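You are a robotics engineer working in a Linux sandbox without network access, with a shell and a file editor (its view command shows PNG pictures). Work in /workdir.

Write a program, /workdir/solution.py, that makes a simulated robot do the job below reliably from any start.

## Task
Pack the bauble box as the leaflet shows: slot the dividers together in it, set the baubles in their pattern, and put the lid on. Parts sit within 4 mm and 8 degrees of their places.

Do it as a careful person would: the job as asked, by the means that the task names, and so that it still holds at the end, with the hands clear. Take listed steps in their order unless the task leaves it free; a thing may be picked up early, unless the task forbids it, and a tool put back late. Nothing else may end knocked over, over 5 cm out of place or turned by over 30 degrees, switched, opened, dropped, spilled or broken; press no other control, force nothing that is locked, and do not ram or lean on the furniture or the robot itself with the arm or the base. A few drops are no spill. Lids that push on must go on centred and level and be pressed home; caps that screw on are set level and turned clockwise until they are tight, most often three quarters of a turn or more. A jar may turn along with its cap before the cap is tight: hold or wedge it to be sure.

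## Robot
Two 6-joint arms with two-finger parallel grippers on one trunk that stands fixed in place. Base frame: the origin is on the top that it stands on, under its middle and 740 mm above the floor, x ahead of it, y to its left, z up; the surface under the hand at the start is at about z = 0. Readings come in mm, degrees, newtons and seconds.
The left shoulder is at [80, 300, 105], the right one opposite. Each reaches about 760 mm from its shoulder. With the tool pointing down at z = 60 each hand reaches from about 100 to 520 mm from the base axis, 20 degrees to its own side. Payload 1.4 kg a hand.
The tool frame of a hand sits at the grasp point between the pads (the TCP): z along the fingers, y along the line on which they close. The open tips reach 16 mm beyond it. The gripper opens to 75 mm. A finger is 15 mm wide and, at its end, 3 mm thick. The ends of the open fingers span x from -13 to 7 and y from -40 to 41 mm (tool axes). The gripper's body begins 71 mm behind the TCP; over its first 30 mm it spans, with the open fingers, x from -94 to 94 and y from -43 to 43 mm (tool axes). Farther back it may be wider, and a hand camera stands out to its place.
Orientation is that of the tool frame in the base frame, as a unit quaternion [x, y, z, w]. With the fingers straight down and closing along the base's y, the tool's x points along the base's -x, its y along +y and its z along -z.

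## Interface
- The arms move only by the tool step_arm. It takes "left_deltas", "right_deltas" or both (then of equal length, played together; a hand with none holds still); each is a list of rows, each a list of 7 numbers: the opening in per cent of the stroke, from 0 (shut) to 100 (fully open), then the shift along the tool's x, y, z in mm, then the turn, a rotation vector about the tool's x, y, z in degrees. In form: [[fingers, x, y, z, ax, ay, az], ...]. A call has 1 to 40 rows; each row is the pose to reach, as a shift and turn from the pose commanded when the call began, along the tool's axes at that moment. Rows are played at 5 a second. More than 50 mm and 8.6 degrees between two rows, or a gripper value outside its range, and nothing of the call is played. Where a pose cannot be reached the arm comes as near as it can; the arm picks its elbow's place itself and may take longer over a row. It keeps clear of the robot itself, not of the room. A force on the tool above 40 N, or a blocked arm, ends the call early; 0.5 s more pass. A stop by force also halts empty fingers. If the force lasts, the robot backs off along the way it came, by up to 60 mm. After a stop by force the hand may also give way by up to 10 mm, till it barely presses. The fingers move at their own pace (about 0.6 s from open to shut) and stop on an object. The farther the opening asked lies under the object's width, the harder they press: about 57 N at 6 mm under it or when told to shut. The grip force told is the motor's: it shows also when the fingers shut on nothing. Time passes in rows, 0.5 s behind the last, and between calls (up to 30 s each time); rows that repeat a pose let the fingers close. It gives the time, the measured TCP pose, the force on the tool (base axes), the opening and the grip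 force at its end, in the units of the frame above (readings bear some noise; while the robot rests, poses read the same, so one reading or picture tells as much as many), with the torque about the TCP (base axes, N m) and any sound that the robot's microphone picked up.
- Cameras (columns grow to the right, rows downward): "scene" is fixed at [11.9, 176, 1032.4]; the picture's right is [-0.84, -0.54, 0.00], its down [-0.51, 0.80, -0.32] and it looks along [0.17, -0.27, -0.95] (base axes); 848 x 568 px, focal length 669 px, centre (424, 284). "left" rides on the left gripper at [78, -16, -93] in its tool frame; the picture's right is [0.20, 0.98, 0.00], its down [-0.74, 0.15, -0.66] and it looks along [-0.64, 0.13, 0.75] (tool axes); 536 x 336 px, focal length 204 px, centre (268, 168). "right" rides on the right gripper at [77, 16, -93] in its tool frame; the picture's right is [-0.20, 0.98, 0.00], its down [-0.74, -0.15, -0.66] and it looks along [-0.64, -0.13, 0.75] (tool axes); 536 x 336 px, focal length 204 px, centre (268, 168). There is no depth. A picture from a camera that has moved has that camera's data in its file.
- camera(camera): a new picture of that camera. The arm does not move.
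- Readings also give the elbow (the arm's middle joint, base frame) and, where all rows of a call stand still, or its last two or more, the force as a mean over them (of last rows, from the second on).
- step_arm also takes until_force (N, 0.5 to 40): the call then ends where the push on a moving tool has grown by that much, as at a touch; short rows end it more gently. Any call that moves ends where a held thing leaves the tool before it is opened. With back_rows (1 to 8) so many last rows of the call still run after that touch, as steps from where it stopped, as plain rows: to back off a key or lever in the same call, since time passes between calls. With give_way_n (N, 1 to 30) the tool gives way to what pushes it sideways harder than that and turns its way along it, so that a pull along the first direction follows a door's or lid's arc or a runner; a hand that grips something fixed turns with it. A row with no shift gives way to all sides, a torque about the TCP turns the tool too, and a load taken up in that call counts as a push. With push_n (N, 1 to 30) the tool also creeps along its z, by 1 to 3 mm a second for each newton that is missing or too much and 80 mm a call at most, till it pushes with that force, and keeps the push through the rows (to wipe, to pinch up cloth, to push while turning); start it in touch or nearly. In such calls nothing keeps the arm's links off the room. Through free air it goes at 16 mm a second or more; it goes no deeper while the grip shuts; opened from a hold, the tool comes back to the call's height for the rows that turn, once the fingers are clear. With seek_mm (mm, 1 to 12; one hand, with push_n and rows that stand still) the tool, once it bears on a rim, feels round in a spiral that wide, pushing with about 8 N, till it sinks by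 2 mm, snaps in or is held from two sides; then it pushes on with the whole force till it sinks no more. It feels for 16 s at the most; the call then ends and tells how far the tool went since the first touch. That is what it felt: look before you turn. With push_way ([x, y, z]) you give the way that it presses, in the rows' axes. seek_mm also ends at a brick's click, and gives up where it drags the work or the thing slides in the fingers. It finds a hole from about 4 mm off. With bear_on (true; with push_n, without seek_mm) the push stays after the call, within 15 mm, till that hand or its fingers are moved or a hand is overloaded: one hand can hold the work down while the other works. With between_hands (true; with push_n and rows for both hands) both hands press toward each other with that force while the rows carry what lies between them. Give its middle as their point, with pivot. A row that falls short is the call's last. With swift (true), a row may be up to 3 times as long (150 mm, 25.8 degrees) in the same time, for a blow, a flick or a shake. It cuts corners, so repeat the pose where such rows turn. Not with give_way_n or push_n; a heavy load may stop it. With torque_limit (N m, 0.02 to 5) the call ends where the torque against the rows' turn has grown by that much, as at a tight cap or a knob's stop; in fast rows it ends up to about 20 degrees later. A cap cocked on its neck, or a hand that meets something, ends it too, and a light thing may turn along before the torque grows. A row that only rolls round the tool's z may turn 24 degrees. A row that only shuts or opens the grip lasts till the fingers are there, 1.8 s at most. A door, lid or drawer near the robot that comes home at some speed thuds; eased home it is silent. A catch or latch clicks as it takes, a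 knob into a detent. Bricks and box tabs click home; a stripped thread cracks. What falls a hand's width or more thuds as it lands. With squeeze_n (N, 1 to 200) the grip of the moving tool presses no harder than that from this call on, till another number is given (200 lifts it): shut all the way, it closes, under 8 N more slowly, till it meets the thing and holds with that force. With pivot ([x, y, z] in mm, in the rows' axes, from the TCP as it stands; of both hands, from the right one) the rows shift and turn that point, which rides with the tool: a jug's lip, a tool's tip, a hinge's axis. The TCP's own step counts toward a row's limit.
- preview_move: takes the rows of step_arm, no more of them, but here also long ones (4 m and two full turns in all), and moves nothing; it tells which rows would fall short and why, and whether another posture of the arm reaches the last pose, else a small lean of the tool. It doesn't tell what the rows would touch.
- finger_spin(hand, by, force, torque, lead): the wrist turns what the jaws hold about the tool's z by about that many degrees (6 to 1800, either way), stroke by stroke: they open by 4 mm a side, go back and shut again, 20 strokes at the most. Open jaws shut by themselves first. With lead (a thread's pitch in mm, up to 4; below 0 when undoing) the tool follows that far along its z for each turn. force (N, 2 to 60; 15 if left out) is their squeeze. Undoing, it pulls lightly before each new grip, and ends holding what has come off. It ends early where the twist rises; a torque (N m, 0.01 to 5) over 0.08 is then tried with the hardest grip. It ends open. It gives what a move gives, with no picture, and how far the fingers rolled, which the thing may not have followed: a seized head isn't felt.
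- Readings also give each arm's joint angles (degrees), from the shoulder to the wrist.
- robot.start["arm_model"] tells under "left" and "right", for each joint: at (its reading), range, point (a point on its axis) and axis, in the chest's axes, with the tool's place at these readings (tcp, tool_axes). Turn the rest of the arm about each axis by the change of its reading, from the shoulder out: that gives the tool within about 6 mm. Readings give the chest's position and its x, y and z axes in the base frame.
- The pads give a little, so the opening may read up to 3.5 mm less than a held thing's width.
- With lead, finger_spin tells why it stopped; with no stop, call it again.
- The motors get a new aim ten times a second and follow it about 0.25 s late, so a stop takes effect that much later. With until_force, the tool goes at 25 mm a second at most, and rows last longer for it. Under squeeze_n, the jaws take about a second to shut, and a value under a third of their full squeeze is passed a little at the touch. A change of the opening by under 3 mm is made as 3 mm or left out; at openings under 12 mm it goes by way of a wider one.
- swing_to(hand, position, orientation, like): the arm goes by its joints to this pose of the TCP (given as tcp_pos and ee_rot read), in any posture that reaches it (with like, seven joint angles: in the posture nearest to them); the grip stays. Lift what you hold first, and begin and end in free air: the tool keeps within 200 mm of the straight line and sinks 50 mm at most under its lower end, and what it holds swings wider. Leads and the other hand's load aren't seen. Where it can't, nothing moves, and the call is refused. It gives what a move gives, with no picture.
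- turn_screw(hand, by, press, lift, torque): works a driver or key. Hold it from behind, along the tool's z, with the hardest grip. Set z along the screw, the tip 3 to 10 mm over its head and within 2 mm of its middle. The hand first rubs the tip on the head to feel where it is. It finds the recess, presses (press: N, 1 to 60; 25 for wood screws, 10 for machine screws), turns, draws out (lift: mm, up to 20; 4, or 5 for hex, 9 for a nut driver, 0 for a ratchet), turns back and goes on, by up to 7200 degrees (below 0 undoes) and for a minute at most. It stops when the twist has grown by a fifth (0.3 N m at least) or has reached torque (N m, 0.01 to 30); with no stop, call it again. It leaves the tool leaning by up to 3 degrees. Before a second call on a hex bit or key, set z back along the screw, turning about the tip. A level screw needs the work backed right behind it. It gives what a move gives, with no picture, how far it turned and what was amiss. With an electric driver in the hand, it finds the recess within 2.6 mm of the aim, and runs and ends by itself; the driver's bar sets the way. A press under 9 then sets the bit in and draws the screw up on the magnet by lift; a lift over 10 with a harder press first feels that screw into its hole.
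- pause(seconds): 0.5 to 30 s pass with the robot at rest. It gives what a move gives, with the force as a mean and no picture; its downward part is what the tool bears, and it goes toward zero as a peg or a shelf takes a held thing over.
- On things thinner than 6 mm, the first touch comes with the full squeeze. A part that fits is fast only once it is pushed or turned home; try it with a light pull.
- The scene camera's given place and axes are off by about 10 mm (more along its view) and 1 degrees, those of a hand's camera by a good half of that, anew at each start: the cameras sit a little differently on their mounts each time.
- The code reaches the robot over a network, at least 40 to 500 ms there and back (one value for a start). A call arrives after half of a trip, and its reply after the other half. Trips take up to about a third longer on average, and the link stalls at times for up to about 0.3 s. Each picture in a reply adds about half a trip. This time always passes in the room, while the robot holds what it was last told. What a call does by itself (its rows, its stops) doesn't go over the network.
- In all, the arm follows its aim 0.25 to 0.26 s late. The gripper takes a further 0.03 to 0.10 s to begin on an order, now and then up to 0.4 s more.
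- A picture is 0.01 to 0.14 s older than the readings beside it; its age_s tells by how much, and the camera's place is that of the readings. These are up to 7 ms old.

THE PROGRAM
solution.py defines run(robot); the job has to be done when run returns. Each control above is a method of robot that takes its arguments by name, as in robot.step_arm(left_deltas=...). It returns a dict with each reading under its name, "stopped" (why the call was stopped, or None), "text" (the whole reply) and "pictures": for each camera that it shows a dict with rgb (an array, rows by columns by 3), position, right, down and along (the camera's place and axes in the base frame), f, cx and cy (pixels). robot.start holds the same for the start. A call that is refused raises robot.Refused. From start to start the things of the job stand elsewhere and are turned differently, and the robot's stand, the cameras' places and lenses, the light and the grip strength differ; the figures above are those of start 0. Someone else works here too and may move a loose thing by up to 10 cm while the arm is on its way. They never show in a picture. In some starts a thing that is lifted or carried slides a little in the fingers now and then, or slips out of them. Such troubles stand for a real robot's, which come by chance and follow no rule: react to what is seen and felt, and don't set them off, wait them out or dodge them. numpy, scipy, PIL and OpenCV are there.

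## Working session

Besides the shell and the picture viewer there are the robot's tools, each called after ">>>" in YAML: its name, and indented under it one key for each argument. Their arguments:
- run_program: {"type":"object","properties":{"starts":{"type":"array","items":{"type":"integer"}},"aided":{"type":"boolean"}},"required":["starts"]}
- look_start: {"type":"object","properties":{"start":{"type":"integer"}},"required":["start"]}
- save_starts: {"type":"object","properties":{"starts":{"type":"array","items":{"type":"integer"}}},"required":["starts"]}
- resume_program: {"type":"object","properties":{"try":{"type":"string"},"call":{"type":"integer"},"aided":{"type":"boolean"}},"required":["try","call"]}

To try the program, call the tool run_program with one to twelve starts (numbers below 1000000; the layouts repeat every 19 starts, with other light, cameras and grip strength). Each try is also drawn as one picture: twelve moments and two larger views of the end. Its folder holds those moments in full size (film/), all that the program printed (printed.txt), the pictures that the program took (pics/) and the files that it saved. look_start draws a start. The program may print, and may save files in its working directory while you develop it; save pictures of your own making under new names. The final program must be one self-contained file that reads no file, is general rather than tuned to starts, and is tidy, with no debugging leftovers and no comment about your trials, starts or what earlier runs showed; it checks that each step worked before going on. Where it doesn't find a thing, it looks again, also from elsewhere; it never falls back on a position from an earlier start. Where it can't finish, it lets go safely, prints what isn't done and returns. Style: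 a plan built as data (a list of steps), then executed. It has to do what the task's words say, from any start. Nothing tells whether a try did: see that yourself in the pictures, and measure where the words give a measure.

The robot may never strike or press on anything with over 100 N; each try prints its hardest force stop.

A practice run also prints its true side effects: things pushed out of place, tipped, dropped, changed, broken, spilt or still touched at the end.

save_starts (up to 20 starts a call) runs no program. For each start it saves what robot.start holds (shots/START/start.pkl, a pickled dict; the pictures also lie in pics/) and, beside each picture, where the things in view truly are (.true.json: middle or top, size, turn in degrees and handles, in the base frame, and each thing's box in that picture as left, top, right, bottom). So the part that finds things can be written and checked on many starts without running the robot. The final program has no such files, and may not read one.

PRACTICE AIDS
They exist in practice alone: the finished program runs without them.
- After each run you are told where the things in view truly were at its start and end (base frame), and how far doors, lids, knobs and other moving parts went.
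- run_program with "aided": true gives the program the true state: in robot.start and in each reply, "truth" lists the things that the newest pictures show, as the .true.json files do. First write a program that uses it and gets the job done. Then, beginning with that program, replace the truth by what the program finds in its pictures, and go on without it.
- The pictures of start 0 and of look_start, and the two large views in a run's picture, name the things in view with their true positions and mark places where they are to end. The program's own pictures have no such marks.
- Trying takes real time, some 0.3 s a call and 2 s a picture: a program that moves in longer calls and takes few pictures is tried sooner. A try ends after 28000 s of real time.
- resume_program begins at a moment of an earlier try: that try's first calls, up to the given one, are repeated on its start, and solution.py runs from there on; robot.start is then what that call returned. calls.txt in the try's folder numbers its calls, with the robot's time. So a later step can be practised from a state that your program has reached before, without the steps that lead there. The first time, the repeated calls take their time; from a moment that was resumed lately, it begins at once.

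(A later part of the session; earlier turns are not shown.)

```bash
cd /workdir; cat src/arm.py; cat src/plan.py
```

```text
# Moving an arm.


class Failure(Exception):
    """A step didn't work out; it may be tried again."""


class Arm:
    """One arm, moved in true joint angles: the calibration and the joints' friction are allowed for."""

    JOINT_PACE = np.array([7.0, 7.0, 8.0, 8.0, 8.0, 8.0])
    STIFFNESS = np.array([80.0, 80.0, 80.0, 40.0, 20.0, 20.0])
    IN_THE_OPEN = np.array([20.0, -12.0, 98.0, 72.0, 90.0])
    GUARDED = np.array([[41, 13, -145, 31], [-40, 0, -119, 56], [-9, -32, -85, 22], [-19, 22, -98, 36]], float)
    BOWS = sorted(itertools.product((-10, 0, 6, 12, 20, 30, 42), (-40, -26, -14, 0, 5, 14, 26)), key=np.linalg.norm)

    def __init__(self, robot, side):
        self.robot, self.side, self.motors = robot, side, Chain(side)
        self.friction, self.sag = np.array([0.25, 0.65, 0.6, 0.3, 0.4, 0.3]), np.zeros(6)
        self.slack, self.read, self.held, self.fellow, self.adrift = 0.0, None, None, None, False
        self.take(robot.start)
        self.aim, self.grip = self.motors.tool(self.read), min(self.opening, 75.0)
        self.given_mount, self.balance = inverse(self.aim) @ picture_pose(robot.start["pictures"][side]), Balance()
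        self.correct(np.zeros(len(Errors.SPREAD)))

    def errors_for(self, values):
        return Errors(values, self.motors, self.given_mount)

    def correct(self, values):
        self.errors = self.errors_for(values)
        self.chain, self.mount = Chain(self.side, self.errors.stand), self.errors.mount

    def take(self, reply):
        """Keeps the readings of a reply."""
        read = np.delete(reply[f"{self.side}_joint angles"], 2).astype(float)
        finer = self.motors.solve(frame(self.motors.tool(read)[:3, :3], reply[f"{self.side}_tcp_pos"]))
        read = finer if np.abs(finer - read).max() < 0.3 else read
        if self.read is not None:
            self.slack = self.slack_after(self.slack, read[0] - self.read[0])
        self.read, self.opening, self.stopped = read, float(reply[f"{self.side}_opening"]), reply.get("stopped")
        if f"{self.side} hand out of reach" in reply.get("text", ""):
            self.stopped = self.stopped or "out of reach"

    @staticmethod
    def slack_after(slack, turn):
        return float(np.clip(slack - turn / Errors.PLAY, -1.0, 1.0))

    def read_for(self, q, slack=0.0):
        """The readings at true joint angles."""
        return q - self.errors.offsets(q - self.errors.offsets(q), slack)

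    @property
    def joints(self):
        return self.read + self.errors.offsets(self.read, self.slack)

    @property
    def pose(self):
        return self.chain.tool(self.joints)

    def margin(self, q):
        """How far true joint angles keep from the ends of their ranges."""
        read = self.read_for(q)
        return np.minimum(read - Chain.LOW, Chain.HIGH - read).min(axis=-1)

    def above(self, pose, height):
        """A tool pose raised by a height, and leant out a little if the arm is at the end of its range there.

        Near the arm's foot, fingers that point back are drawn out and straightened on the way.
        """
        near = np.linalg.norm((pose[..., :3, 3] - self.chain.base)[..., :2], axis=-1) < 150.0
        out = height * near * np.maximum(pose[..., 2, 0], 0.0) / np.maximum(-pose[..., 2, 2], 0.5)
        shift = np.multiply.outer(height, UP) - out[..., None] * unit(pose[..., :3, 2] * [1, 1, 0])
        pose = frame(pose[..., :3, :3] @ ry(-0.3 * out), pose[..., :3, 3] + shift)
        read, pivot = self.read_for(self.chain.solve(pose)), 30.0 * UP
        lean = np.clip(np.maximum(read[..., 3] - 85.0, (36.0 - read[..., 2]) / 4), 0.0, 0.09 * height)
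        plane = rz(self.chain.sign * read[..., 0])
        turn = plane @ ry(-lean) @ np.swapaxes(plane, -1, -2) @ pose[..., :3, :3]
        return frame(turn, apply(pose, pivot) - turn @ pivot)

    def balls(self, opening, loaded=True):
        hand = hand_balls(opening, self.motors.sign)
        return np.vstack([hand, self.held.balls()]) if self.held and loaded else hand

    def clearance(self, q, solids, opening=None, loaded=True):
        """Least gap of hand, load and forearm to the solids and the arm's upper part, and of the wrist to its axis."""
        tool = self.chain.tool(q)
        built = self.motors.solve(tool)
        _, elbow, hinge, _ = self.motors.links(built)
        balls = self.balls(self.opening if opening is None else opening, loaded)
        hand = (solids.gaps(apply(tool, balls[:, :3])) - balls[:, 3]).min(axis=-1)
        forearm = solids.gaps(np.stack([hinge, (hinge + elbow) / 2, elbow], axis=-2)) - [70.0, 45.0, 45.0]
        own = self.motors.from_upper_arm(built, balls, 0.0) - 30.0
        guarded = self.motors.from_upper_arm(self.read_for(q), self.GUARDED * [1, self.motors.sign, 1, 1], 75.0)
        wrist = np.linalg.norm((apply(tool, Chain.WRIST_IN_TOOL) - self.chain.base)[..., :2], axis=-1) - 35.0
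        return np.min([hand, forearm.min(axis=-1), own, guarded, wrist], axis=0)

    def solids(self, q, berth=45.0):
        """The arm's links and its hand, with a berth around them."""
        shoulder, elbow, hinge, tool = self.chain.links(q)
        joints = [shoulder, elbow, hinge, apply(tool, [-44, 0, -110])]
        return ([rod(a, b, 48.0 + berth) for a, b in zip(joints, joints[1:])]
                + [(tool @ frame(None, [3, 0, -60]), (90, 60, 65), 10.0 + berth)])

    def swing(self, q):
        """Goes to joint angles by the robot's own means, which also fixes the commanded pose."""
        read = self.read_for(q)
        aim = self.motors.tool(read)
        self.take(self.robot.swing_to(hand=self.side, position=aim[:3, 3].tolist(), like=np.insert(read, 2, 0).tolist(),
                                      orientation=Rotation.from_matrix(aim[:3, :3]).as_quat().tolist()))
        self.aim, self.adrift = self.motors.tool(self.read) if self.stopped else aim, bool(self.stopped)

    def send(self, aims, **options):
        """Plays motor angles, a row each; false if the robot stopped."""
        poses, last = [], self.motors.solve(self.aim)
        for aim in aims:
            for count in itertools.count(1):
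                part = self.motors.tool(np.linspace(last, aim, count + 1))
                if (strides(part) < [8.5, 49.0]).all():
                    break
            poses, last = poses + list(part[1:]), aim
        while poses:
            steps = np.array([offset_from(self.aim, pose) for pose in poses[:40]])
            count = int(np.argmax(np.r_[np.linalg.norm(steps[:, :3], axis=1) > 165.0, True]))
            rows = np.c_[np.full(count, self.grip / 0.75), steps[:count, 3:], steps[:count, :3]]
            self.take(self.robot.step_arm(**{f"{self.side}_deltas": rows.tolist()}, **options))
            if self.stopped:
                self.aim, self.adrift = self.motors.tool(self.read), True
                if self.held and "left the tool" in self.stopped:
                    raise Failure(f"{self.held.thing.name} has slipped out")
                return False
            self.aim, poses = poses[count - 1], poses[count:]
        return True

    def follow(self, path, free=True, **options):
        """Follows true joint angles, a row each. In free air it learns how far the joints trail."""
        aims, last, slack, way = [], self.joints, self.slack, np.zeros(6)
        start = last
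        for q in path:
            way, slack = np.clip(way + (q - last) / 0.12, -1, 1), self.slack_after(slack, q[0] - last[0])
            aims.append(self.read_for(q, slack) + self.sag + self.friction * way)
            last = q
        done = self.send(aims, **options)
        if done and free:
            short = np.clip(last - self.joints, -0.5, 0.5) * (np.abs(last - start) > 1.0) * (np.abs(way) == 1.0)
            self.friction = np.clip(self.friction + 0.12 * short * way, 0.1, 1.6)
            self.sag = np.clip(self.sag + 0.12 * short, -1.0, 1.0)
        return done

    def line(self, *poses, pace=12.0, free=True, **options):
        """Moves the tool in straight lines through the poses, at about so many mm a row."""
        path, last = [], self.pose
        for number, pose in enumerate(poses, 1):
            turn, shift = rotvec(last[:3, :3].T @ pose[:3, :3]), pose[:3, 3] - last[:3, 3]
            count = int(np.ceil(max(np.linalg.norm(shift), 2.5 * np.linalg.norm(turn), 0.1) / pace))
            for share in shares(count, number == len(poses)):
                path.append(self.chain.solve(frame(last[:3, :3] @ rot(turn * share), last[:3, 3] + shift * share)))
            last = pose
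        if self.margin(np.array(path)).min() < -1.0:
            raise Failure("a straight move is out of reach")
        return self.follow(path, free, **options)

    def settle(self, pose, across=0.9, height=1.3, tries=3):
        """Corrects the tool's place until it is near enough to the pose."""
        for _ in range(tries):
            miss = pose[:3, 3] - self.pose[:3, 3]
            if np.hypot(miss[0], miss[1]) < across and abs(miss[2]) < height:
                return True
            self.follow([self.chain.solve(pose)], False)
        return False

    def bowed(self, start, goal, solids, room=18.0):
        """A way between joint angles, bowed up, back or out as far as the solids ask for, and the room it spares."""
        share = np.linspace(0, 1, 25)[:, None]
        near = np.minimum(self.clearance(np.array([start, goal]), solids), room)
        wanted = np.minimum(np.minimum(near[0] + 150 * share, near[1] + 150 * (1 - share)), room)[:, 0] - 2.0
        bow = np.sin(np.pi / 2 * np.clip(np.minimum(share, 1 - share) / 0.3, 0, 1))
        best = None
        for lift, back in self.BOWS:
            path = start + (goal - start) * (share ** 2 * (3 - 2 * share) if lift or back else share)
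            path = path + bow * [0, -lift, back, 0, 0, 0]
            path[1:-1] += np.clip(self.read_for(path[1:-1]), Chain.LOW + 1, Chain.HIGH - 1) - self.read_for(path[1:-1])
            spare = (self.clearance(path, solids) - wanted).min()
            if best is None or spare > best[0]:
                best = spare, path
            if spare >= 0:
                break
        return best

    def route(self, goal, solids):
        """A way through the joints to the goal: direct, or else by way of a posture in the open."""
        spare, path = self.bowed(self.joints, goal, solids)
        if spare < -4.0:
            middle = np.r_[self.IN_THE_OPEN, (self.joints[5] + goal[5]) / 2]
            spares, legs = zip(self.bowed(self.joints, middle, solids), self.bowed(middle, goal, solids))
            if min(spares) > spare:
                spare, path = min(spares), np.vstack(legs)
        if spare < -12.0:
            raise Failure("no clear way for the arm")
        return path

    def go(self, goal, solids, **options):
        """Moves through free air to a tool pose or to joint angles."""
        path = self.route(self.chain.solve(goal) if goal.ndim == 2 else goal, solids)
        cost = np.c_[strides(self.chain.tool(path)) / [7.8, 42.0], np.abs(np.diff(path, axis=0)) / self.JOINT_PACE]
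        run = np.r_[0.0, np.cumsum(cost.max(axis=1) + 1e-6)]
        stops = run[-1] * shares(int(np.ceil(run[-1])), True)
        if not self.follow(np.column_stack([np.interp(stops, run, joint) for joint in path.T]), **options):
            raise Failure(f"the {self.side} arm stopped: {self.stopped}")
        if self.adrift or np.abs(path[-1] - self.joints).max() > 5.0:
            self.swing(path[-1])

    def set_grip(self, opening, **options):
        """Opens or shuts the fingers while the arm keeps its place, and waits till they rest."""
        self.grip, here = opening, self.read + self.sag
        for _ in range(4):
            before = self.opening
            self.send([here], **options)
            if min(abs(self.opening - before), abs(self.opening - opening) - 1.0) < 0.8:
                break

    def yielding(self, force):
        """How far the motors' aims must lie beyond the joints for the tool to push with a force."""
        places = self.chain.tool(self.joints + np.vstack([np.zeros(6), 0.01 * np.eye(6)]))[:, :3, 3]
        return np.degrees(np.degrees((places[1:] - places[0]) / 10.0) @ force / self.STIFFNESS)

    def press(self, force, rows=2):
        """Pushes down with about so many newtons, and eases off again."""
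        here, beyond = self.read + self.sag, self.yielding(-force * UP)
        done = self.send([here + share * beyond for share in [0.25, 0.5, 0.75] + [1.0] * rows])
        lowest = self.pose
        self.send([self.read + self.sag + share * beyond for share in (0.5 * done, 0.0)])
        return lowest

    def look(self):
        view = View(self.robot.camera(camera=self.side)["pictures"][self.side], self.balance, self.opening)
        view.pose, view.tool, view.arm, view.state = self.pose @ self.mount, self.pose, self, (self.read, self.slack)
        view.other_joints = self.fellow.joints
        return view


def strides(poses):
    """The turn and the shift from each pose to the next."""
    return np.linalg.norm(np.reshape([offset_from(a, b) for a, b in zip(poses, poses[1:])], (-1, 2, 3)), axis=2)


def shares(count, ease):
    """Parts of a way for so many rows; eased, one more row slows down at the end."""
    if not ease:
        return np.arange(1, count + 1) / count
    return np.r_[np.arange(1, count) / count, 1.0 - 0.25 / count, 1.0]


# Choosing postures.

ALL_BELOW = 64.0


def viewpoints(arm, target, solids, distances, rays, leans=(-20, 0, 20)):
    """Joint angles from which the camera has the target in view, with the way and the distance that it looks."""
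    bearing = bearing_of(target - arm.chain.base)
    turn, pitch, lean, distance, ray = grid(range(-120, 121, 20), range(-20, 41, 10), leans, distances, rays)
    axes = hand_turn(bearing + turn, pitch, lean)
    sight = np.c_[-np.sin(np.radians(ray)), 0 * ray, np.cos(np.radians(ray))]
    reach = arm.mount[:3, 3] + distance[:, None] * sight
    q = arm.chain.solve(frame(axes, target - (axes @ reach[..., None])[..., 0]))
    sight = (axes @ sight[..., None])[..., 0]
    keep = (arm.margin(q) > 3.0) & (q[:, 1] > -40.0) & (angle_between(sight, -UP) < 62.0)
    if keep.any():
        keep[keep] = arm.clearance(q[keep], solids) > 8.0
    return q[keep], sight[keep], distance[keep]


def travel(start, q):
    """About how many seconds the way between joint angles takes."""
    turns = np.abs(q - start)
    return np.maximum((turns / Arm.JOINT_PACE).max(axis=-1), (turns[..., 0] + turns[..., 5]) / 10) / 5


def effort(arm, poses, lifts, solids, opening):
    """The cost of working at each tool pose, coming down on it from so far above; infinite where that can't be done."""
    flat, lifts = poses.reshape(-1, 4, 4), np.broadcast_to(lifts, poses.shape[:-2]).ravel()
    q = np.array([arm.chain.solve(arm.above(flat, share * lifts)) for share in (0.0, 0.12, 0.25, 0.6, 1.0)])
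    margin, cost = arm.margin(q).min(axis=0), np.full(len(flat), np.inf)
    keep = (margin > 1.5) & (flat[:, 2, 2] < -0.5) & (np.abs(flat[:, 2, 1]) < 0.5)
    if keep.any():
        gap = arm.clearance(q[::2, keep], solids, opening, loaded=False).min(axis=0)
        strain = np.abs(q[0, keep, 4] - 90) / 15 + np.abs(q[0, keep, 5]) / 60 + 8 * ramp(-q[0, keep, 2], -70, -28) ** 2
        strain += 3 * ramp(np.linalg.norm((flat[keep, :3, 3] - arm.chain.base)[:, :2], axis=1), 400, 560)
        cost[keep] = np.where(gap > 0.0, 8 * ramp(-margin[keep], -10, 0) ** 2 + 20 * ramp(-gap, -7, 0) ** 2 + strain
                              + 12 * np.abs(flat[keep, 2, 1]), np.inf)
    return cost.reshape(poses.shape[:-2])
```

```bash
cd /workdir; cat src/hands.py; cat src/world.py
```

```text
# Picking up and setting down.

ROUND_THE_BALL = Jaws(50.0, 46.0, 10, 30.0, 44.0)
CAUGHT = 4.0  # a tool that stays so far above its aim bears on something


class Grasp:
    """An arm's grasp on a part: first as planned, then as held."""

    def __init__(self, arm, thing, pose, jaws, cost):
        self.arm, self.thing, self.jaws, self.cost = arm, thing, jaws, cost
        self.in_hand, self.origin = inverse(pose) @ thing.pose, thing.pose

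    def balls(self):
        return np.c_[apply(self.in_hand, self.thing.COVER[:, :3]), self.thing.COVER[:, 3]]

    def holding(self):
        return self.jaws.least < self.arm.opening < self.jaws.most

    def look(self):
        """A picture with the part in the hand, which also tells how it sits there now."""
        view = self.arm.look()
        if not self.holding():
            raise Failure(f"{self.thing.name} has slipped out")
        self.in_hand = self.thing.in_hand(view, self.in_hand)
        view.hide(apply(view.tool @ self.in_hand, self.thing.CORNERS))
        return view


def plan_grasp(world, thing, goal):
    """The best grasp that takes a part from where it is to a goal, or None."""
    (holds, costs), grasps = thing.holds(), []
    takes, puts = (pose @ thing.SAME[:, None] @ holds for pose in (thing.pose, goal))
    jaws = thing.JAWS._replace(open=thing.JAWS.release - 2.0) if thing.hemmed_in(world) else thing.JAWS
    for arm in world.arms.values():
        solids = world.beside(arm, thing)
        total = effort(arm, takes, thing.lift(thing.pose), solids, jaws.open) + costs + thing.shunned(takes)
        if np.isfinite(total.min()):
            total += effort(arm, puts, thing.lift(goal), solids, jaws.release).min(axis=0)
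            grasps.append(Grasp(arm, thing, takes[np.unravel_index(np.argmin(total), total.shape)], jaws, total.min()))
    return min((grasp for grasp in grasps if np.isfinite(grasp.cost)), key=lambda grasp: grasp.cost, default=None)


def round_the_ball(world, arm, bauble, centre, opening, depths=(9.0,)):
    """Tool poses with the fingers on both sides of a ball, so far beyond the TCP, and their costs."""
    heading, pitch, depth = grid(range(0, 360, 10), range(-45, 56, 5), depths)
    turn = hand_turn(heading, pitch)
    poses = frame(turn, centre - turn[..., 2] * depth[:, None])
    costs = effort(arm, poses, bauble.lift(frame(None, centre)), world.beside(arm, bauble), opening)
    return poses, costs + (pitch / 30) ** 2 + 2.0 * (depth - min(depths))


def righting(world, arm, bauble, caps, dimple):
    """For caps given in the tool frame, the best tool pose at a dimple and its cost, with the tilt that is left."""
    poses, costs = round_the_ball(world, arm, bauble, dimple, ROUND_THE_BALL.release)
    total = costs + 1.5 * np.degrees(np.arccos(np.clip(caps @ poses[:, 2, :3].T, -1, 1)))
    return poses[np.argmin(total, axis=-1)], total.min(axis=-1)


def plan_relay(world, bauble, goal, dimples):
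    """A grasp round a bauble, and the dimple to set it into, more upright and in reach for its way to the goal."""
    start, options, jaws = bauble.pose, [], ROUND_THE_BALL
    takes = {arm: round_the_ball(world, arm, bauble, bauble.place, jaws.open, (9.0, 13.0))
             for arm in world.arms.values()}
    for dimple in dimples:
        bauble.pose = frame(None, dimple)
        onward = plan_grasp(world, bauble, goal)
        bauble.pose = start
        for arm, (poses, costs) in takes.items():
            caps = bauble.axis @ poses[:, :3, :3]
            total = costs + righting(world, arm, bauble, caps, dimple)[1] + 300.0 * ramp(np.abs(caps[:, 1]), 0.55, 1.0)
            total += bauble.shunned(poses) + (onward.cost if onward else 100.0)
            options.append((Grasp(arm, bauble, poses[np.argmin(total)], jaws, total.min()), dimple))
    return sorted((option for option in options if np.isfinite(option[0].cost)), key=lambda option: option[0].cost)


def rise(arm):
    """Lifts a hand straight up until it is above everything, or as far as it can go."""
    balls = arm.balls(arm.opening)
    wanted = ALL_BELOW + 4.0 - (apply(arm.pose, balls[:, :3])[:, 2] - balls[:, 3]).min()
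    for height in np.arange(wanted, 2.0, -6.0):
        if arm.margin(arm.chain.solve(arm.above(arm.pose, height))) > 0.0:
            if not arm.line(arm.above(arm.pose, height), pace=10, free=False):
                raise Failure(f"the {arm.side} arm stopped: {arm.stopped}")
            return


def come_down(arm, pose, *stations):
    """Lowers the tool onto a pose, lining it up at these heights above it; false if something is in the way."""
    for height in (*stations, 0.0):
        stage = arm.above(pose, height)
        arm.line(stage, pace=9 if height else 5, free=height > 12.0)
        if arm.pose[2, 3] > stage[2, 3] + 8.0:
            return False
        arm.settle(stage, *((0.8, 2.5, 3) if height else (0.9, 1.5, 2)))
    return np.linalg.norm(arm.pose[:3, 3] - pose[:3, 3]) < 5.5


def pick(world, grasp):
    """Takes a part up, after a last look at it from just above."""
    arm, thing = grasp.arm, grasp.thing
    arm.grip = grasp.jaws.open
    world.go(arm, arm.above(thing.pose @ inverse(grasp.in_hand), thing.lift(thing.pose)))
    view = arm.look()
    if not thing.refit(world, view) and thing.missing(view, world.around(thing)):
        world.lose(thing)
        raise Failure(f"{thing.name} is gone")
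    shift = thing.place - grasp.origin[:3, 3]
    if np.linalg.norm(shift) > 8.0 or angle_between(grasp.origin[:3, 2], thing.pose[:3, 2]) > 12.0:
        raise Failure(f"{thing.name} doesn't lie as it did")
    pose = moved(grasp.origin @ inverse(grasp.in_hand), shift)
    thing.tried.append(pose)
    thing.lay(thing.pose)
    if not come_down(arm, pose, 20.0 if world.in_box(thing.place) else 14.0):
        raise Failure(f"the fingers don't get down to {thing.name}")
    arm.set_grip(0.0, squeeze_n=grasp.jaws.squeeze)
    if not grasp.holding():
        raise Failure(f"the fingers missed {thing.name}")
    grasp.origin, grasp.in_hand = thing.pose, thing.clamped(inverse(arm.pose) @ thing.pose)
    arm.held = grasp
    world.loose.remove(thing)
    thing.tried.pop()
    grasp.look()
    arm.line(arm.above(arm.pose, thing.lift(thing.pose)), pace=10, free=False)
    if not grasp.holding():
        raise Failure(f"{thing.name} has slipped out")


def roll_back(world, bauble):
    """Rolls a bauble that leans in its cell upright, with a stroke of the shut fingertips; false if out of reach."""
    heading, pitch, share = grid(range(0, 360, 10), (10, 20, 30), (1.0, 0.7, 0.45))
    way, turn = -unit(bauble.axis * [1, 1, 0]), hand_turn(heading, pitch)
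    starts = frame(turn, bauble.place + 2.0 * way + (BALL - 2.5) * UP - turn @ (FINGER_END * [1, 0, 1]))
    strokes = np.outer(share * min(0.55 * bauble.tilt, 14.0), way - 0.2 * UP)
    ends, drawbacks = np.array([starts, moved(starts, strokes)]), 5.0 * turn[..., 0] @ way + 80.0 * (1.0 - share)
    costs = {arm: effort(arm, ends, 36.0, world.beside(arm, bauble), 0.0).sum(axis=0) + drawbacks
             for arm in world.arms.values()}
    arm = min(costs, key=lambda arm: costs[arm].min())
    if not np.isfinite(costs[arm].min()):
        return False
    start, stroke, seen = starts[np.argmin(costs[arm])], strokes[np.argmin(costs[arm])], bauble.place
    arm.grip = 0.0
    world.go(arm, arm.above(start, 36.0))
    bauble.refit(world, arm.look())
    start = moved(start, bauble.place - seen)
    come_down(arm, start, 12.0)
    arm.line(moved(start, stroke), pace=2, free=False)
    bauble.lay(frame(None, world.cell(bauble.place)))
    bauble.askew = False
    rise(arm)
    return True


def bring_over(world, grasp, place):
    """Brings a held part above its place in the box, and gives the tool pose that sets it there."""
    arm, thing = grasp.arm, grasp.thing
    for _ in range(5):
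        goal = world.box @ place
        puts = goal @ thing.SAME @ inverse(grasp.in_hand)
        costs = effort(arm, puts, thing.lift(goal), world.beside(arm), grasp.jaws.release)
        if not np.isfinite(costs.min()):
            return None
        way = np.argmin(costs + 0.5 * travel(arm.joints, arm.chain.solve(puts)))
        world.go(arm, arm.above(puts[way], thing.lift(goal)))
        box = world.see_box(grasp.look())
        if box is None:
            world.look_at_box()
            continue
        goal = frame((world.box @ place)[:3, :3], apply(box, place[:3, 3]))
        put = goal @ thing.SAME[way] @ inverse(grasp.in_hand)
        if (strides([puts[way], put]) < [4.0, 8.0]).all():
            return put
    raise Failure("the box doesn't keep still under the hand")


def wiggle(arm, pose, radius):
    """Feels round in a small circle, bearing lightly on what is in the way, and goes on down to a pose."""
    middle = moved(pose, max(arm.pose[2, 3] - 5.0 - pose[2, 3], 0.0) * UP)
    arm.line(*[moved(middle, radius * rz(angle)[:, 0]) for angle in range(0, 361, 60)], pose, pace=4, free=False)


def line_up(arm, pose):
    arm.line(pose)
    arm.settle(pose, 0.6, 2.5, 4)


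def hook_in(arm, beyond, put):
    """Dips a divider's near end in behind the rim, draws it back to that wall and levels it; false if it is caught."""
    corner = apply(put, arm.held.in_hand[:3, 3]) - DIVIDER_HALF * np.cross(put[:3, 1], UP)
    for angle in (8.0, 5.0, 0.0):
        tilt = frame(None, corner) @ frame(rot(-angle * put[:3, 1])) @ frame(None, -corner)
        way = [arm.above(*stage) for stage in ((tilt @ beyond, 55.0), (tilt @ beyond, 43.0), (tilt @ put, 43.0))]
        if arm.margin(arm.chain.solve(np.array(way))).min() > 0.5:
            break
    line_up(arm, way[0])
    for poses in ([way[1]], [way[2], arm.above(put, 43.0)]):
        arm.line(*poses, pace=4, free=False)
        if arm.pose[2, 3] > poses[-1][2, 3] + CAUGHT:
            return False
    return True


def work_down(arm, pose):
    """Lowers a part, feeling round while it is caught; gives how far it stays above the pose, at first and at last."""
    arm.line(pose, pace=4, free=False)
    first = arm.pose[2, 3] - pose[2, 3]
    for radius in (1.5, 2.5, 4.0):
        if arm.pose[2, 3] > pose[2, 3] + CAUGHT:
            wiggle(arm, pose, radius)
    return first, arm.pose[2, 3] - pose[2, 3]


def slide_home(arm, put, free_height, stage, force, slack):
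    """Lowers a part that has to find its way in; false if it stays caught above its place."""
    line_up(arm, arm.above(put, free_height))
    if work_down(arm, arm.above(put, stage))[1] > CAUGHT:
        return False
    arm.line(put, pace=4, free=False)
    return arm.press(force)[2, 3] < put[2, 3] + slack


def let_go(grasp):
    """Opens the fingers, and lets the part come to rest before they rise past it."""
    grasp.arm.set_grip(grasp.jaws.release)
    grasp.arm.held = None
    grasp.arm.robot.pause(seconds=1.0)
    rise(grasp.arm)


def put_down(world, grasp, pose):
    """Sets a held part down outside the box, with the tool at a pose."""
    arm, thing = grasp.arm, grasp.thing
    world.go(arm, arm.above(pose, thing.lift(pose @ grasp.in_hand)))
    centre = apply(pose, grasp.in_hand[:3, 3])
    grasp.look()
    pose = moved(pose, centre - apply(pose, grasp.in_hand[:3, 3]))
    thing.set_down(arm, pose)
    thing.lay(arm.pose @ grasp.in_hand)
    world.loose.append(thing)
    let_go(grasp)


def put_back(world, grasp):
    put_down(world, grasp, grasp.origin @ inverse(grasp.in_hand))


# What is known of the table.

PARKED = np.array([-40.0, -15.0, 100.0, 70.0, 90.0, 0.0])
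ROBOT_FEET = [rod([0, 0, 0], [-20, 0, 700], 45)] + [rod([60, y, 0], [60, y, 70], 45) for y in (-300, 300)]
ROBOT_FEET += [rod([60, y - 80, 0], [60, y + 80, 0], 50) for y in (-300, 300)]
BOARD_HALF, BOARD_TO_GROOVES = (140.0, 105.0), 96.0
DIMPLES = grid((14, -48, -110), (-64, 0, 64), (IN_DIMPLE,)).T


def bump(place, width):
    """A weight for each cell of the map that falls off around a place."""
    return np.exp(-0.5 * np.sum(((MAP - np.asarray(place)[:2]) / width) ** 2, axis=2))


def levelled(pose, z=0.0):
    return flat_pose(pose[0, 3], pose[1, 3], z, yaw_of(pose))


class World:
    """The arms, and what is known of the things on the table."""

    def __init__(self, robot, parts):
        self.robot, self.calibration, self.parts = robot, Calibration(), parts
        self.arms = {side: Arm(robot, side) for side in ("left", "right")}
        self.box, self.lanes, self.boards, self.leaflet_foot, self.left_edge = None, 0.0, {}, 450.0, 580.0
        self.loose, self.packed, self.done, self.dimples, self.unread = [], {}, set(), [], []
        self.disturbed = self.ready_to_shut = False
        self.unseen, self.wood, self.lookouts = bump((300, 50), (170, 380)), np.zeros(MAP.shape[:2]), []
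        for arm in self.arms.values():
            arm.fellow = self.arms["left" if arm.side == "right" else "right"]
            self.calibration.enrol(arm)
            self.calibration.see_tips(arm, View(robot.start["pictures"][arm.side], arm.balance, arm.opening))

    def fixtures(self):
        """The table, the leaflet's slope, the walls behind and beside the table, and the robot's own feet."""
        return [block(frame(None, [300, 0, -100]), (900, 900), 100),
                block(frame(ry(18), [self.leaflet_foot + 10, 100, 0]), (10, 900), 290),
                block(frame(None, [self.leaflet_foot + 290, 0, 0]), (100, 900), 900),
                block(frame(None, [300, self.left_edge + 85, 0]), (900, 100), 900),
                *ROBOT_FEET]

    def overhead(self, arm, parked=False):
        """What an arm keeps clear of on its way above the table, with the other one where it is, or parked."""
        items = self.fixtures() + [block(frame(), (900, 900), ALL_BELOW)]
        items += [solid for thing in self.strays() for solid in thing.solids(thing.pose)]
        return Solids(items + arm.fellow.solids(PARKED if parked else arm.fellow.joints))

    def around(self, without=None, extra=()):
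        """What a hand keeps clear of down among the things."""
        items = self.fixtures() + [block(board, BOARD_HALF, BOARD_TOP) for board in self.boards.values()] + list(extra)
        items += [(self.box @ frame(None, (low + high) / 2), (high - low) / 2, 0.0)
                  for low, high in np.array(wall_blocks())]
        items += [solid for thing in self.loose if thing is not without for solid in thing.solids(thing.pose)]
        items += [solid for step, thing in self.packed.items() if thing is not without
                  for solid in thing.solids(self.box @ step.place)]
        return Solids(items)

    def beside(self, arm, without=None):
        """The same, with the other arm parked."""
        return self.around(without, arm.fellow.solids(PARKED))

    def hider(self, view):
        """A test for the points that the box's walls or its dividers hide in a picture."""
        blocks, back = wall_blocks(), inverse(self.box)
        for step in self.packed:
            if step.kind is Divider:
                corners = apply(step.place, Divider.CORNERS)
< truncated lines 316-331 >
...):
        return np.linalg.norm(thing.place - apply(self.box, step.place[:3, 3])) < 15.0

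    def held(self):
        """The grasp of the hand that holds a part, if one does."""
        return self.arms["left"].held or self.arms["right"].held

    def rest_height(self, place):
        """How high the centre of a bauble lies that rests at a place."""
        if self.in_box(place):
            return IN_BOX
        if any(np.linalg.norm(dimple[:2] - place[:2]) < 12 for dimple in self.dimples):
            return IN_DIMPLE
        on_board = any((np.abs(apply(inverse(board), place)[:2]) < BOARD_HALF).all() for board in self.boards.values())
        return BOARD_TOP + BALL if on_board else ON_TABLE

    def park(self, arm):
        if np.abs(arm.joints - PARKED).max() > 5.0:
            arm.go(PARKED, self.overhead(arm))

    def go(self, arm, goal, **options):
        """Takes an arm through free air, with the other one out of its way."""
        self.park(arm.fellow)
        arm.go(goal, self.overhead(arm), **options)

    def look_at(self, target, distances, sights=(-UP,), earlier=(), rays=(15, 24)):
        """Pictures a target along one of the sights, as nearly as may be, and not along the earlier ones."""
        options, apart = [], 12.0 if self.in_box(target) else 32.0
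        for arm in [self.held().arm] if self.held() else self.arms.values():
            q, sight, distance = viewpoints(arm, target, self.overhead(arm, parked=True), distances, rays)
            cost = 0.5 * angle_between(sight[:, None], np.array(sights)).min(axis=1) + 0.15 * distance
            cost += 3.0 * (travel(arm.joints, q) + travel(arm.fellow.joints, PARKED))
            for old in earlier:
                cost += 1.2 * np.maximum(apart - angle_between(sight, old), 0.0)
            options += [(cost.min(), arm.side, q[np.argmin(cost)])] if len(q) else []
        if not options:
            raise Failure("no camera can get a view of that place")
        _, side, goal = min(options)
        self.go(self.arms[side], goal)
        view = (self.held() or self.arms[side]).look()
        view.sight = unit(target - view.pose[:3, 3])
        return view

    def circle_box(self, arm):
        """Pictures the box from postures that differ, until the arm's errors are known; gives the views."""
        views, done, lost = [], [], self.box is None
        places = itertools.cycle([(320, 60), (300, 200), (300, -100), (200, 60), (400, 60)])
        for distance in (380, 200, 300, 220, 260, 200, 330, 240, 300, 200, 280, 340):
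            if self.calibration.knows(arm):
                break
            self.park(arm.fellow)
            target = np.r_[next(places), BOX_HEIGHT] if lost else self.box[:3, 3] + BOX_HEIGHT * UP
            distances = [380] if lost else [distance, distance + 90]
            q, sight, _ = viewpoints(arm, target, self.overhead(arm), distances, [20])
            if not len(q):
                continue
            novelty = np.min([np.linalg.norm((q - old) * [1, 1, 1, 0.7, 1, 0.4], axis=1) for old in done]
                             + [np.full(len(q), 55.0)], axis=0)
            done.append(q[np.argmax(novelty - 0.6 * angle_between(sight, -UP) - 6.0 * travel(arm.joints, q))])
            self.go(arm, done[-1])
            views.append(arm.look())
            self.calibration.see_tips(arm, views[-1])
            fit = find_box(views[-1], rough=True)
            lost = fit is None and (self.box is None or not lost)
            if fit is not None:
                self.calibration.see_box(arm, fit)
                self.box = levelled(arm.pose @ arm.mount @ fit.pose)
        return views

    def calibrate(self):
        """Learns both arms' errors from views of the box, and gives the views."""
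        for arm in self.arms.values():
            arm.swing(arm.joints)
        views = [view for arm in 2 * list(self.arms.values()) for view in self.circle_box(arm)]
        for arm in self.arms.values():
            if not self.calibration.knows(arm, 2, 0):
                raise Failure(f"the {arm.side} camera didn't find the box")
        for view in views:
            view.tool = view.arm.errors.tool(*view.state)
            view.pose = view.tool @ view.arm.mount
        return views

    def see_box(self, view, anywhere=True):
        """The box as this picture has it, or None; keeps track of its place and of the way that its guides run."""
        fit = fit_box(view, self.box, False, (10, 5, 3, 2), True) if self.wanted(Divider, "green") == 0 else None
        fit = fit or fit_box(view, self.box, False, (10, 5, 3, 2)) or (find_box(view) if anywhere else None)
        if fit is None:
            return None
        place = fit.place @ frame(rz(90.0 * np.round(wrap(yaw_of(self.box) - yaw_of(fit.place)) / 90.0)))
        if not self.packed:
            (red, seen), (other_red, other_seen) = (lane_redness(view, place @ frame(rz(turn))) for turn in (0, 90))
            self.lanes = min(self.lanes, 1.0) + red / (seen + 10.0) - other_red / (other_seen + 10.0)
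            if self.lanes < 0.0:
                place, self.lanes = place @ frame(rz(90)), -self.lanes
        self.box = levelled(place)
        return place

    def box_stays(self, view):
        """Whether a picture from close by still shows the box where it was."""
        fit = fit_box(view, self.box, False, (10, 5, 3, 2))
        return fit is not None and np.linalg.norm(fit.place[:3, 3] - self.box[:3, 3]) < 12.0

    def look_at_box(self, spot=(0.0, 0.0, BOX_HEIGHT), distances=(200, 240, 290), sights=(-UP,), earlier=()):
        """A picture of a spot in the box, and the box as it has it. The sights are given in the box's axes."""
        earlier, wide = list(earlier), False
        for _ in range(6):
            target = apply(self.box, spot)
            view = self.look_at(target, (330, 390) if wide else distances, sights @ self.box[:3, :3].T, earlier)
            place = self.see_box(view)
            if place is not None and not wide and np.linalg.norm(apply(place, spot) - target) < 25.0:
                self.see_cells(view, place)
                return view, place
            wide, earlier = place is None, earlier + [view.sight] * (place is None)
        raise Failure("the box isn't to be seen")

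    def see_cells(self, view, box):
        """Takes note of baubles that have fallen onto the box or into it."""
        over = (np.abs((MAP - box[:2, 3]) @ box[:2, :2]) < BOX_HALF).all(axis=2)
        for colour in self.missed():
            for sphere in find_spheres(view, colour, over, PERCHED):
                if sphere.doubt < 3.0:
                    self.take_in(Bauble(colour, frame(None, sphere.centre), sphere.doubt / 2))
        for step in self.parts:
            if step.kind is Bauble and step not in self.packed:
                centre = apply(box, step.place[:3, 3])
                if (colour := occupant(view, centre, self.hider(view))) in self.missed():
                    self.take_in(Bauble(colour, frame(None, centre), 3.0))

    def missed(self):
        """Once the dividers are in, the colours of which a bauble is missing."""
        return [colour for colour in LOOKS if self.lacks(Bauble, colour) and self.wanted(Divider, "green") == 0]

    def lose(self, thing):
        """Forgets a part that isn't where it was; it is looked for around there."""
        self.loose = [other for other in self.loose if other is not thing]
        self.unseen += bump(thing.place, 90.0)

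    def wanted(self, kind, colour):
        """How many such parts are still to be packed."""
        return sum(step.kind is kind and step.colour == colour and step not in self.packed for step in self.parts)

    def known(self, kind, colour):
        return [thing for thing in self.loose if isinstance(thing, kind) and thing.colour == colour]

    def lacks(self, kind, colour):
        return len(self.known(kind, colour)) < self.wanted(kind, colour)

    def all_known(self):
        return not any(self.lacks(step.kind, step.colour) for step in self.parts)

    def open_ground(self, view, kind):
        """The cells of the map on which such a loose part may be looked for in this picture."""
        spots = np.dstack([MAP, np.full(MAP.shape[:2], 24.0)])
        taken = ROBOT_FEET + [block(self.box, (BOX_HALF + 8,) * 2, 60)]
        taken += [ball(apply(lid.pose, 10 * UP), 45.0) for lid in self.known(Lid, "pink")]
        if kind is Bauble:
            taken += [block(thing.pose, (DIVIDER_HALF, 8.0), 60) for thing in self.loose if isinstance(thing, Divider)]
        if len(self.boards) == 2:
            middle = np.mean([board[1, 3] for board in self.boards.values()])
            taken.append(block(frame(None, [self.leaflet_foot + 200, middle, 0]), (200, 270), 60))
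        back, eye = inverse(self.box), view.pose[:3, 3]
        hidden = shadowed(apply(back, spots.reshape(-1, 3)), apply(back, eye), wall_blocks()).reshape(MAP.shape[:2])
        free = (Solids(taken).gaps(spots) > 6.0) & (np.linalg.norm(spots - eye, axis=2) < 480)
        return free & ~hidden if kind is Bauble else free

    def see_table(self, view):
        """Keeps track of how far the table is known to reach, and of where it has been looked over."""
        table, sight = view.from_above(np.float32(view.table), 0.0)
        rows = np.nonzero((cv2.erode(table, np.ones((3, 3), np.uint8)) > 0.9).sum(axis=0) > 15)[0]
        self.left_edge = max([self.left_edge, *MAP[0, rows, 1]])
        distance = np.linalg.norm(np.dstack([MAP, 0 * table]) - view.pose[:3, 3], axis=2)
        self.unseen *= 1.0 - 0.85 * cv2.erode(sight, np.ones((17, 17), np.uint8)) * ramp(-distance, -520, -380)
        wood = view.from_above(view.shade("wood"), BOARD_TOP)[0]
        self.wood = np.maximum(self.wood, cv2.erode(wood, np.ones((3, 3), np.uint8)))

    def note(self, view):
        """Brings what is known of the loose parts up to date with a picture. Baubles wait till the boards are known."""
        other = view.arm.fellow.solids(view.other_joints, 0.0)
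        for thing in self.loose:
            if thing.missing(view, self.around(thing, other)):
                self.lose(thing)
        sorts = dict.fromkeys((step.kind, step.colour) for step in self.parts if step not in self.packed)
        for kind, colour in sorted(sorts, key=lambda sort: sort[0] is Bauble):
            if kind is Bauble and len(self.boards) < 2:
                self.unread.append(view)
                break
            for thing in kind.find(self, view, colour):
                if Solids(other).gaps(np.linspace(thing.place, view.pose[:3, 3], 20)).min() > 0:
                    self.take_in(thing)
            if kind is Divider and not any(step.colour == colour for step in self.packed):
                self.place_board(colour)

    def take_in(self, thing):
        for old in self.known(type(thing), thing.colour):
            if old.same_as(thing):
                return old.merge(thing)
        self.loose.append(thing)

    def rested(self, sphere):
        """Sets a sighted bauble down on what lies under it; false if its outline speaks against every such place."""
        heights = np.array([IN_DIMPLE, IN_BOX, ON_TABLE, BOARD_TOP + BALL])
        heights = [z for z in heights if self.rest_height(sphere.at_height(z, 0.0)) == z and sphere.sound(z, z)]
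        if heights:
            sphere.centre = sphere.at_height(min(heights, key=lambda z: abs(z - sphere.free[2])))
        return bool(heights) or (sphere.doubt < 3.0 and sphere.sound(ON_TABLE, PERCHED[1]))

    def place_board(self, colour):
        """Two dividers in their grooves tell where their board and its dimples are; the leaflet stands behind."""
        for first, second in itertools.combinations(self.known(Divider, colour), 2):
            if np.abs(np.abs(apply(inverse(first.pose), second.place)) - [0, 48, 0]).max() < 8:
                yaw = np.mean([wrap(yaw_of(divider.pose) + 90.0, 180.0) for divider in (first, second)])
                middle = flat_pose(*(first.place + second.place)[:2] / 2, 0.0, yaw)
                self.boards[colour] = middle @ frame(None, [-BOARD_TO_GROOVES, 0, 0])
                self.leaflet_foot = max(apply(board, [158.0, 0, 0])[0] for board in self.boards.values())
                if colour == "green":
                    self.dimples = list(apply(self.boards[colour], DIMPLES))

    def inspect(self, thing):
        """Looks closely at a loose part; one that can't be made out there is forgotten."""
        earlier, seen = [], False
        for _ in range(3):
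            view = self.look_at(thing.place, thing.DISTANCES, thing.sights(), earlier)
            earlier.append(view.sight)
            self.note(view)
            if thing not in self.loose:
                return False
            seen = thing.refit(self, view) or seen
            if seen and thing.sure():
                break
        if not seen:
            self.lose(thing)
        return seen

    def search(self, enough, looks=12):
        """Looks into the box, then over the table, each time where least is known of it, until enough is found."""
        for spot in grid((-LANE, LANE), (-LANE, LANE), (IN_BOX,)).T:
            if self.missed() and not enough():
                self.look_at_box(spot)
        for _ in range(looks):
            if enough():
                break
            for board in self.boards.values():
                self.wood *= (np.abs((MAP - board[:2, 3]) @ board[:2, :2]) > np.add(BOARD_HALF, 25.0)).any(axis=2)
            ground = (MAP[..., 0] < self.leaflet_foot + 20) & (MAP[..., 1] < self.left_edge + 60)
            weight = cv2.GaussianBlur(np.float32((self.unseen + 3.0 * self.wood) * ground), (0, 0), 20.0)
            spot = np.r_[MAP[np.unravel_index(np.argmax(weight), weight.shape)], 20.0]
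            earlier = [sight for old, sight in self.lookouts if np.linalg.norm(old - spot) < 130]
            self.unseen *= 1.0 - 0.5 * bump(spot, 70.0)
            self.wood *= 1.0 - 0.5 * bump(spot, 70.0)
            try:
                view = self.look_at(spot, (270, 310, 360), [unit([0.4, 0.0, -1.0])], earlier[-3:], (20, 28))
            except Failure:
                continue
            self.lookouts.append((spot, view.sight))
            self.see_box(view, anywhere=False)
            self.see_table(view)
            self.note(view)
        return enough()

    def survey(self):
        """Finds the box, then the boards by their dividers, then the other parts."""
        views = self.calibrate()
        self.unseen = bump(self.box[:3, 3] + [40, 0, 0], (170, 330))
        for view in views:
            self.see_box(view)
            self.see_table(view)
            self.note(view)
        self.unseen = np.sqrt(self.unseen * bump(self.box[:3, 3] + [40, 0, 0], (170, 330)))
        if not self.search(lambda: len(self.boards) == 2, 20):
            raise Failure("the dividers aren't to be found")
        while self.unread:
            self.note(self.unread.pop(0))
        self.search(self.all_known, 6)
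```

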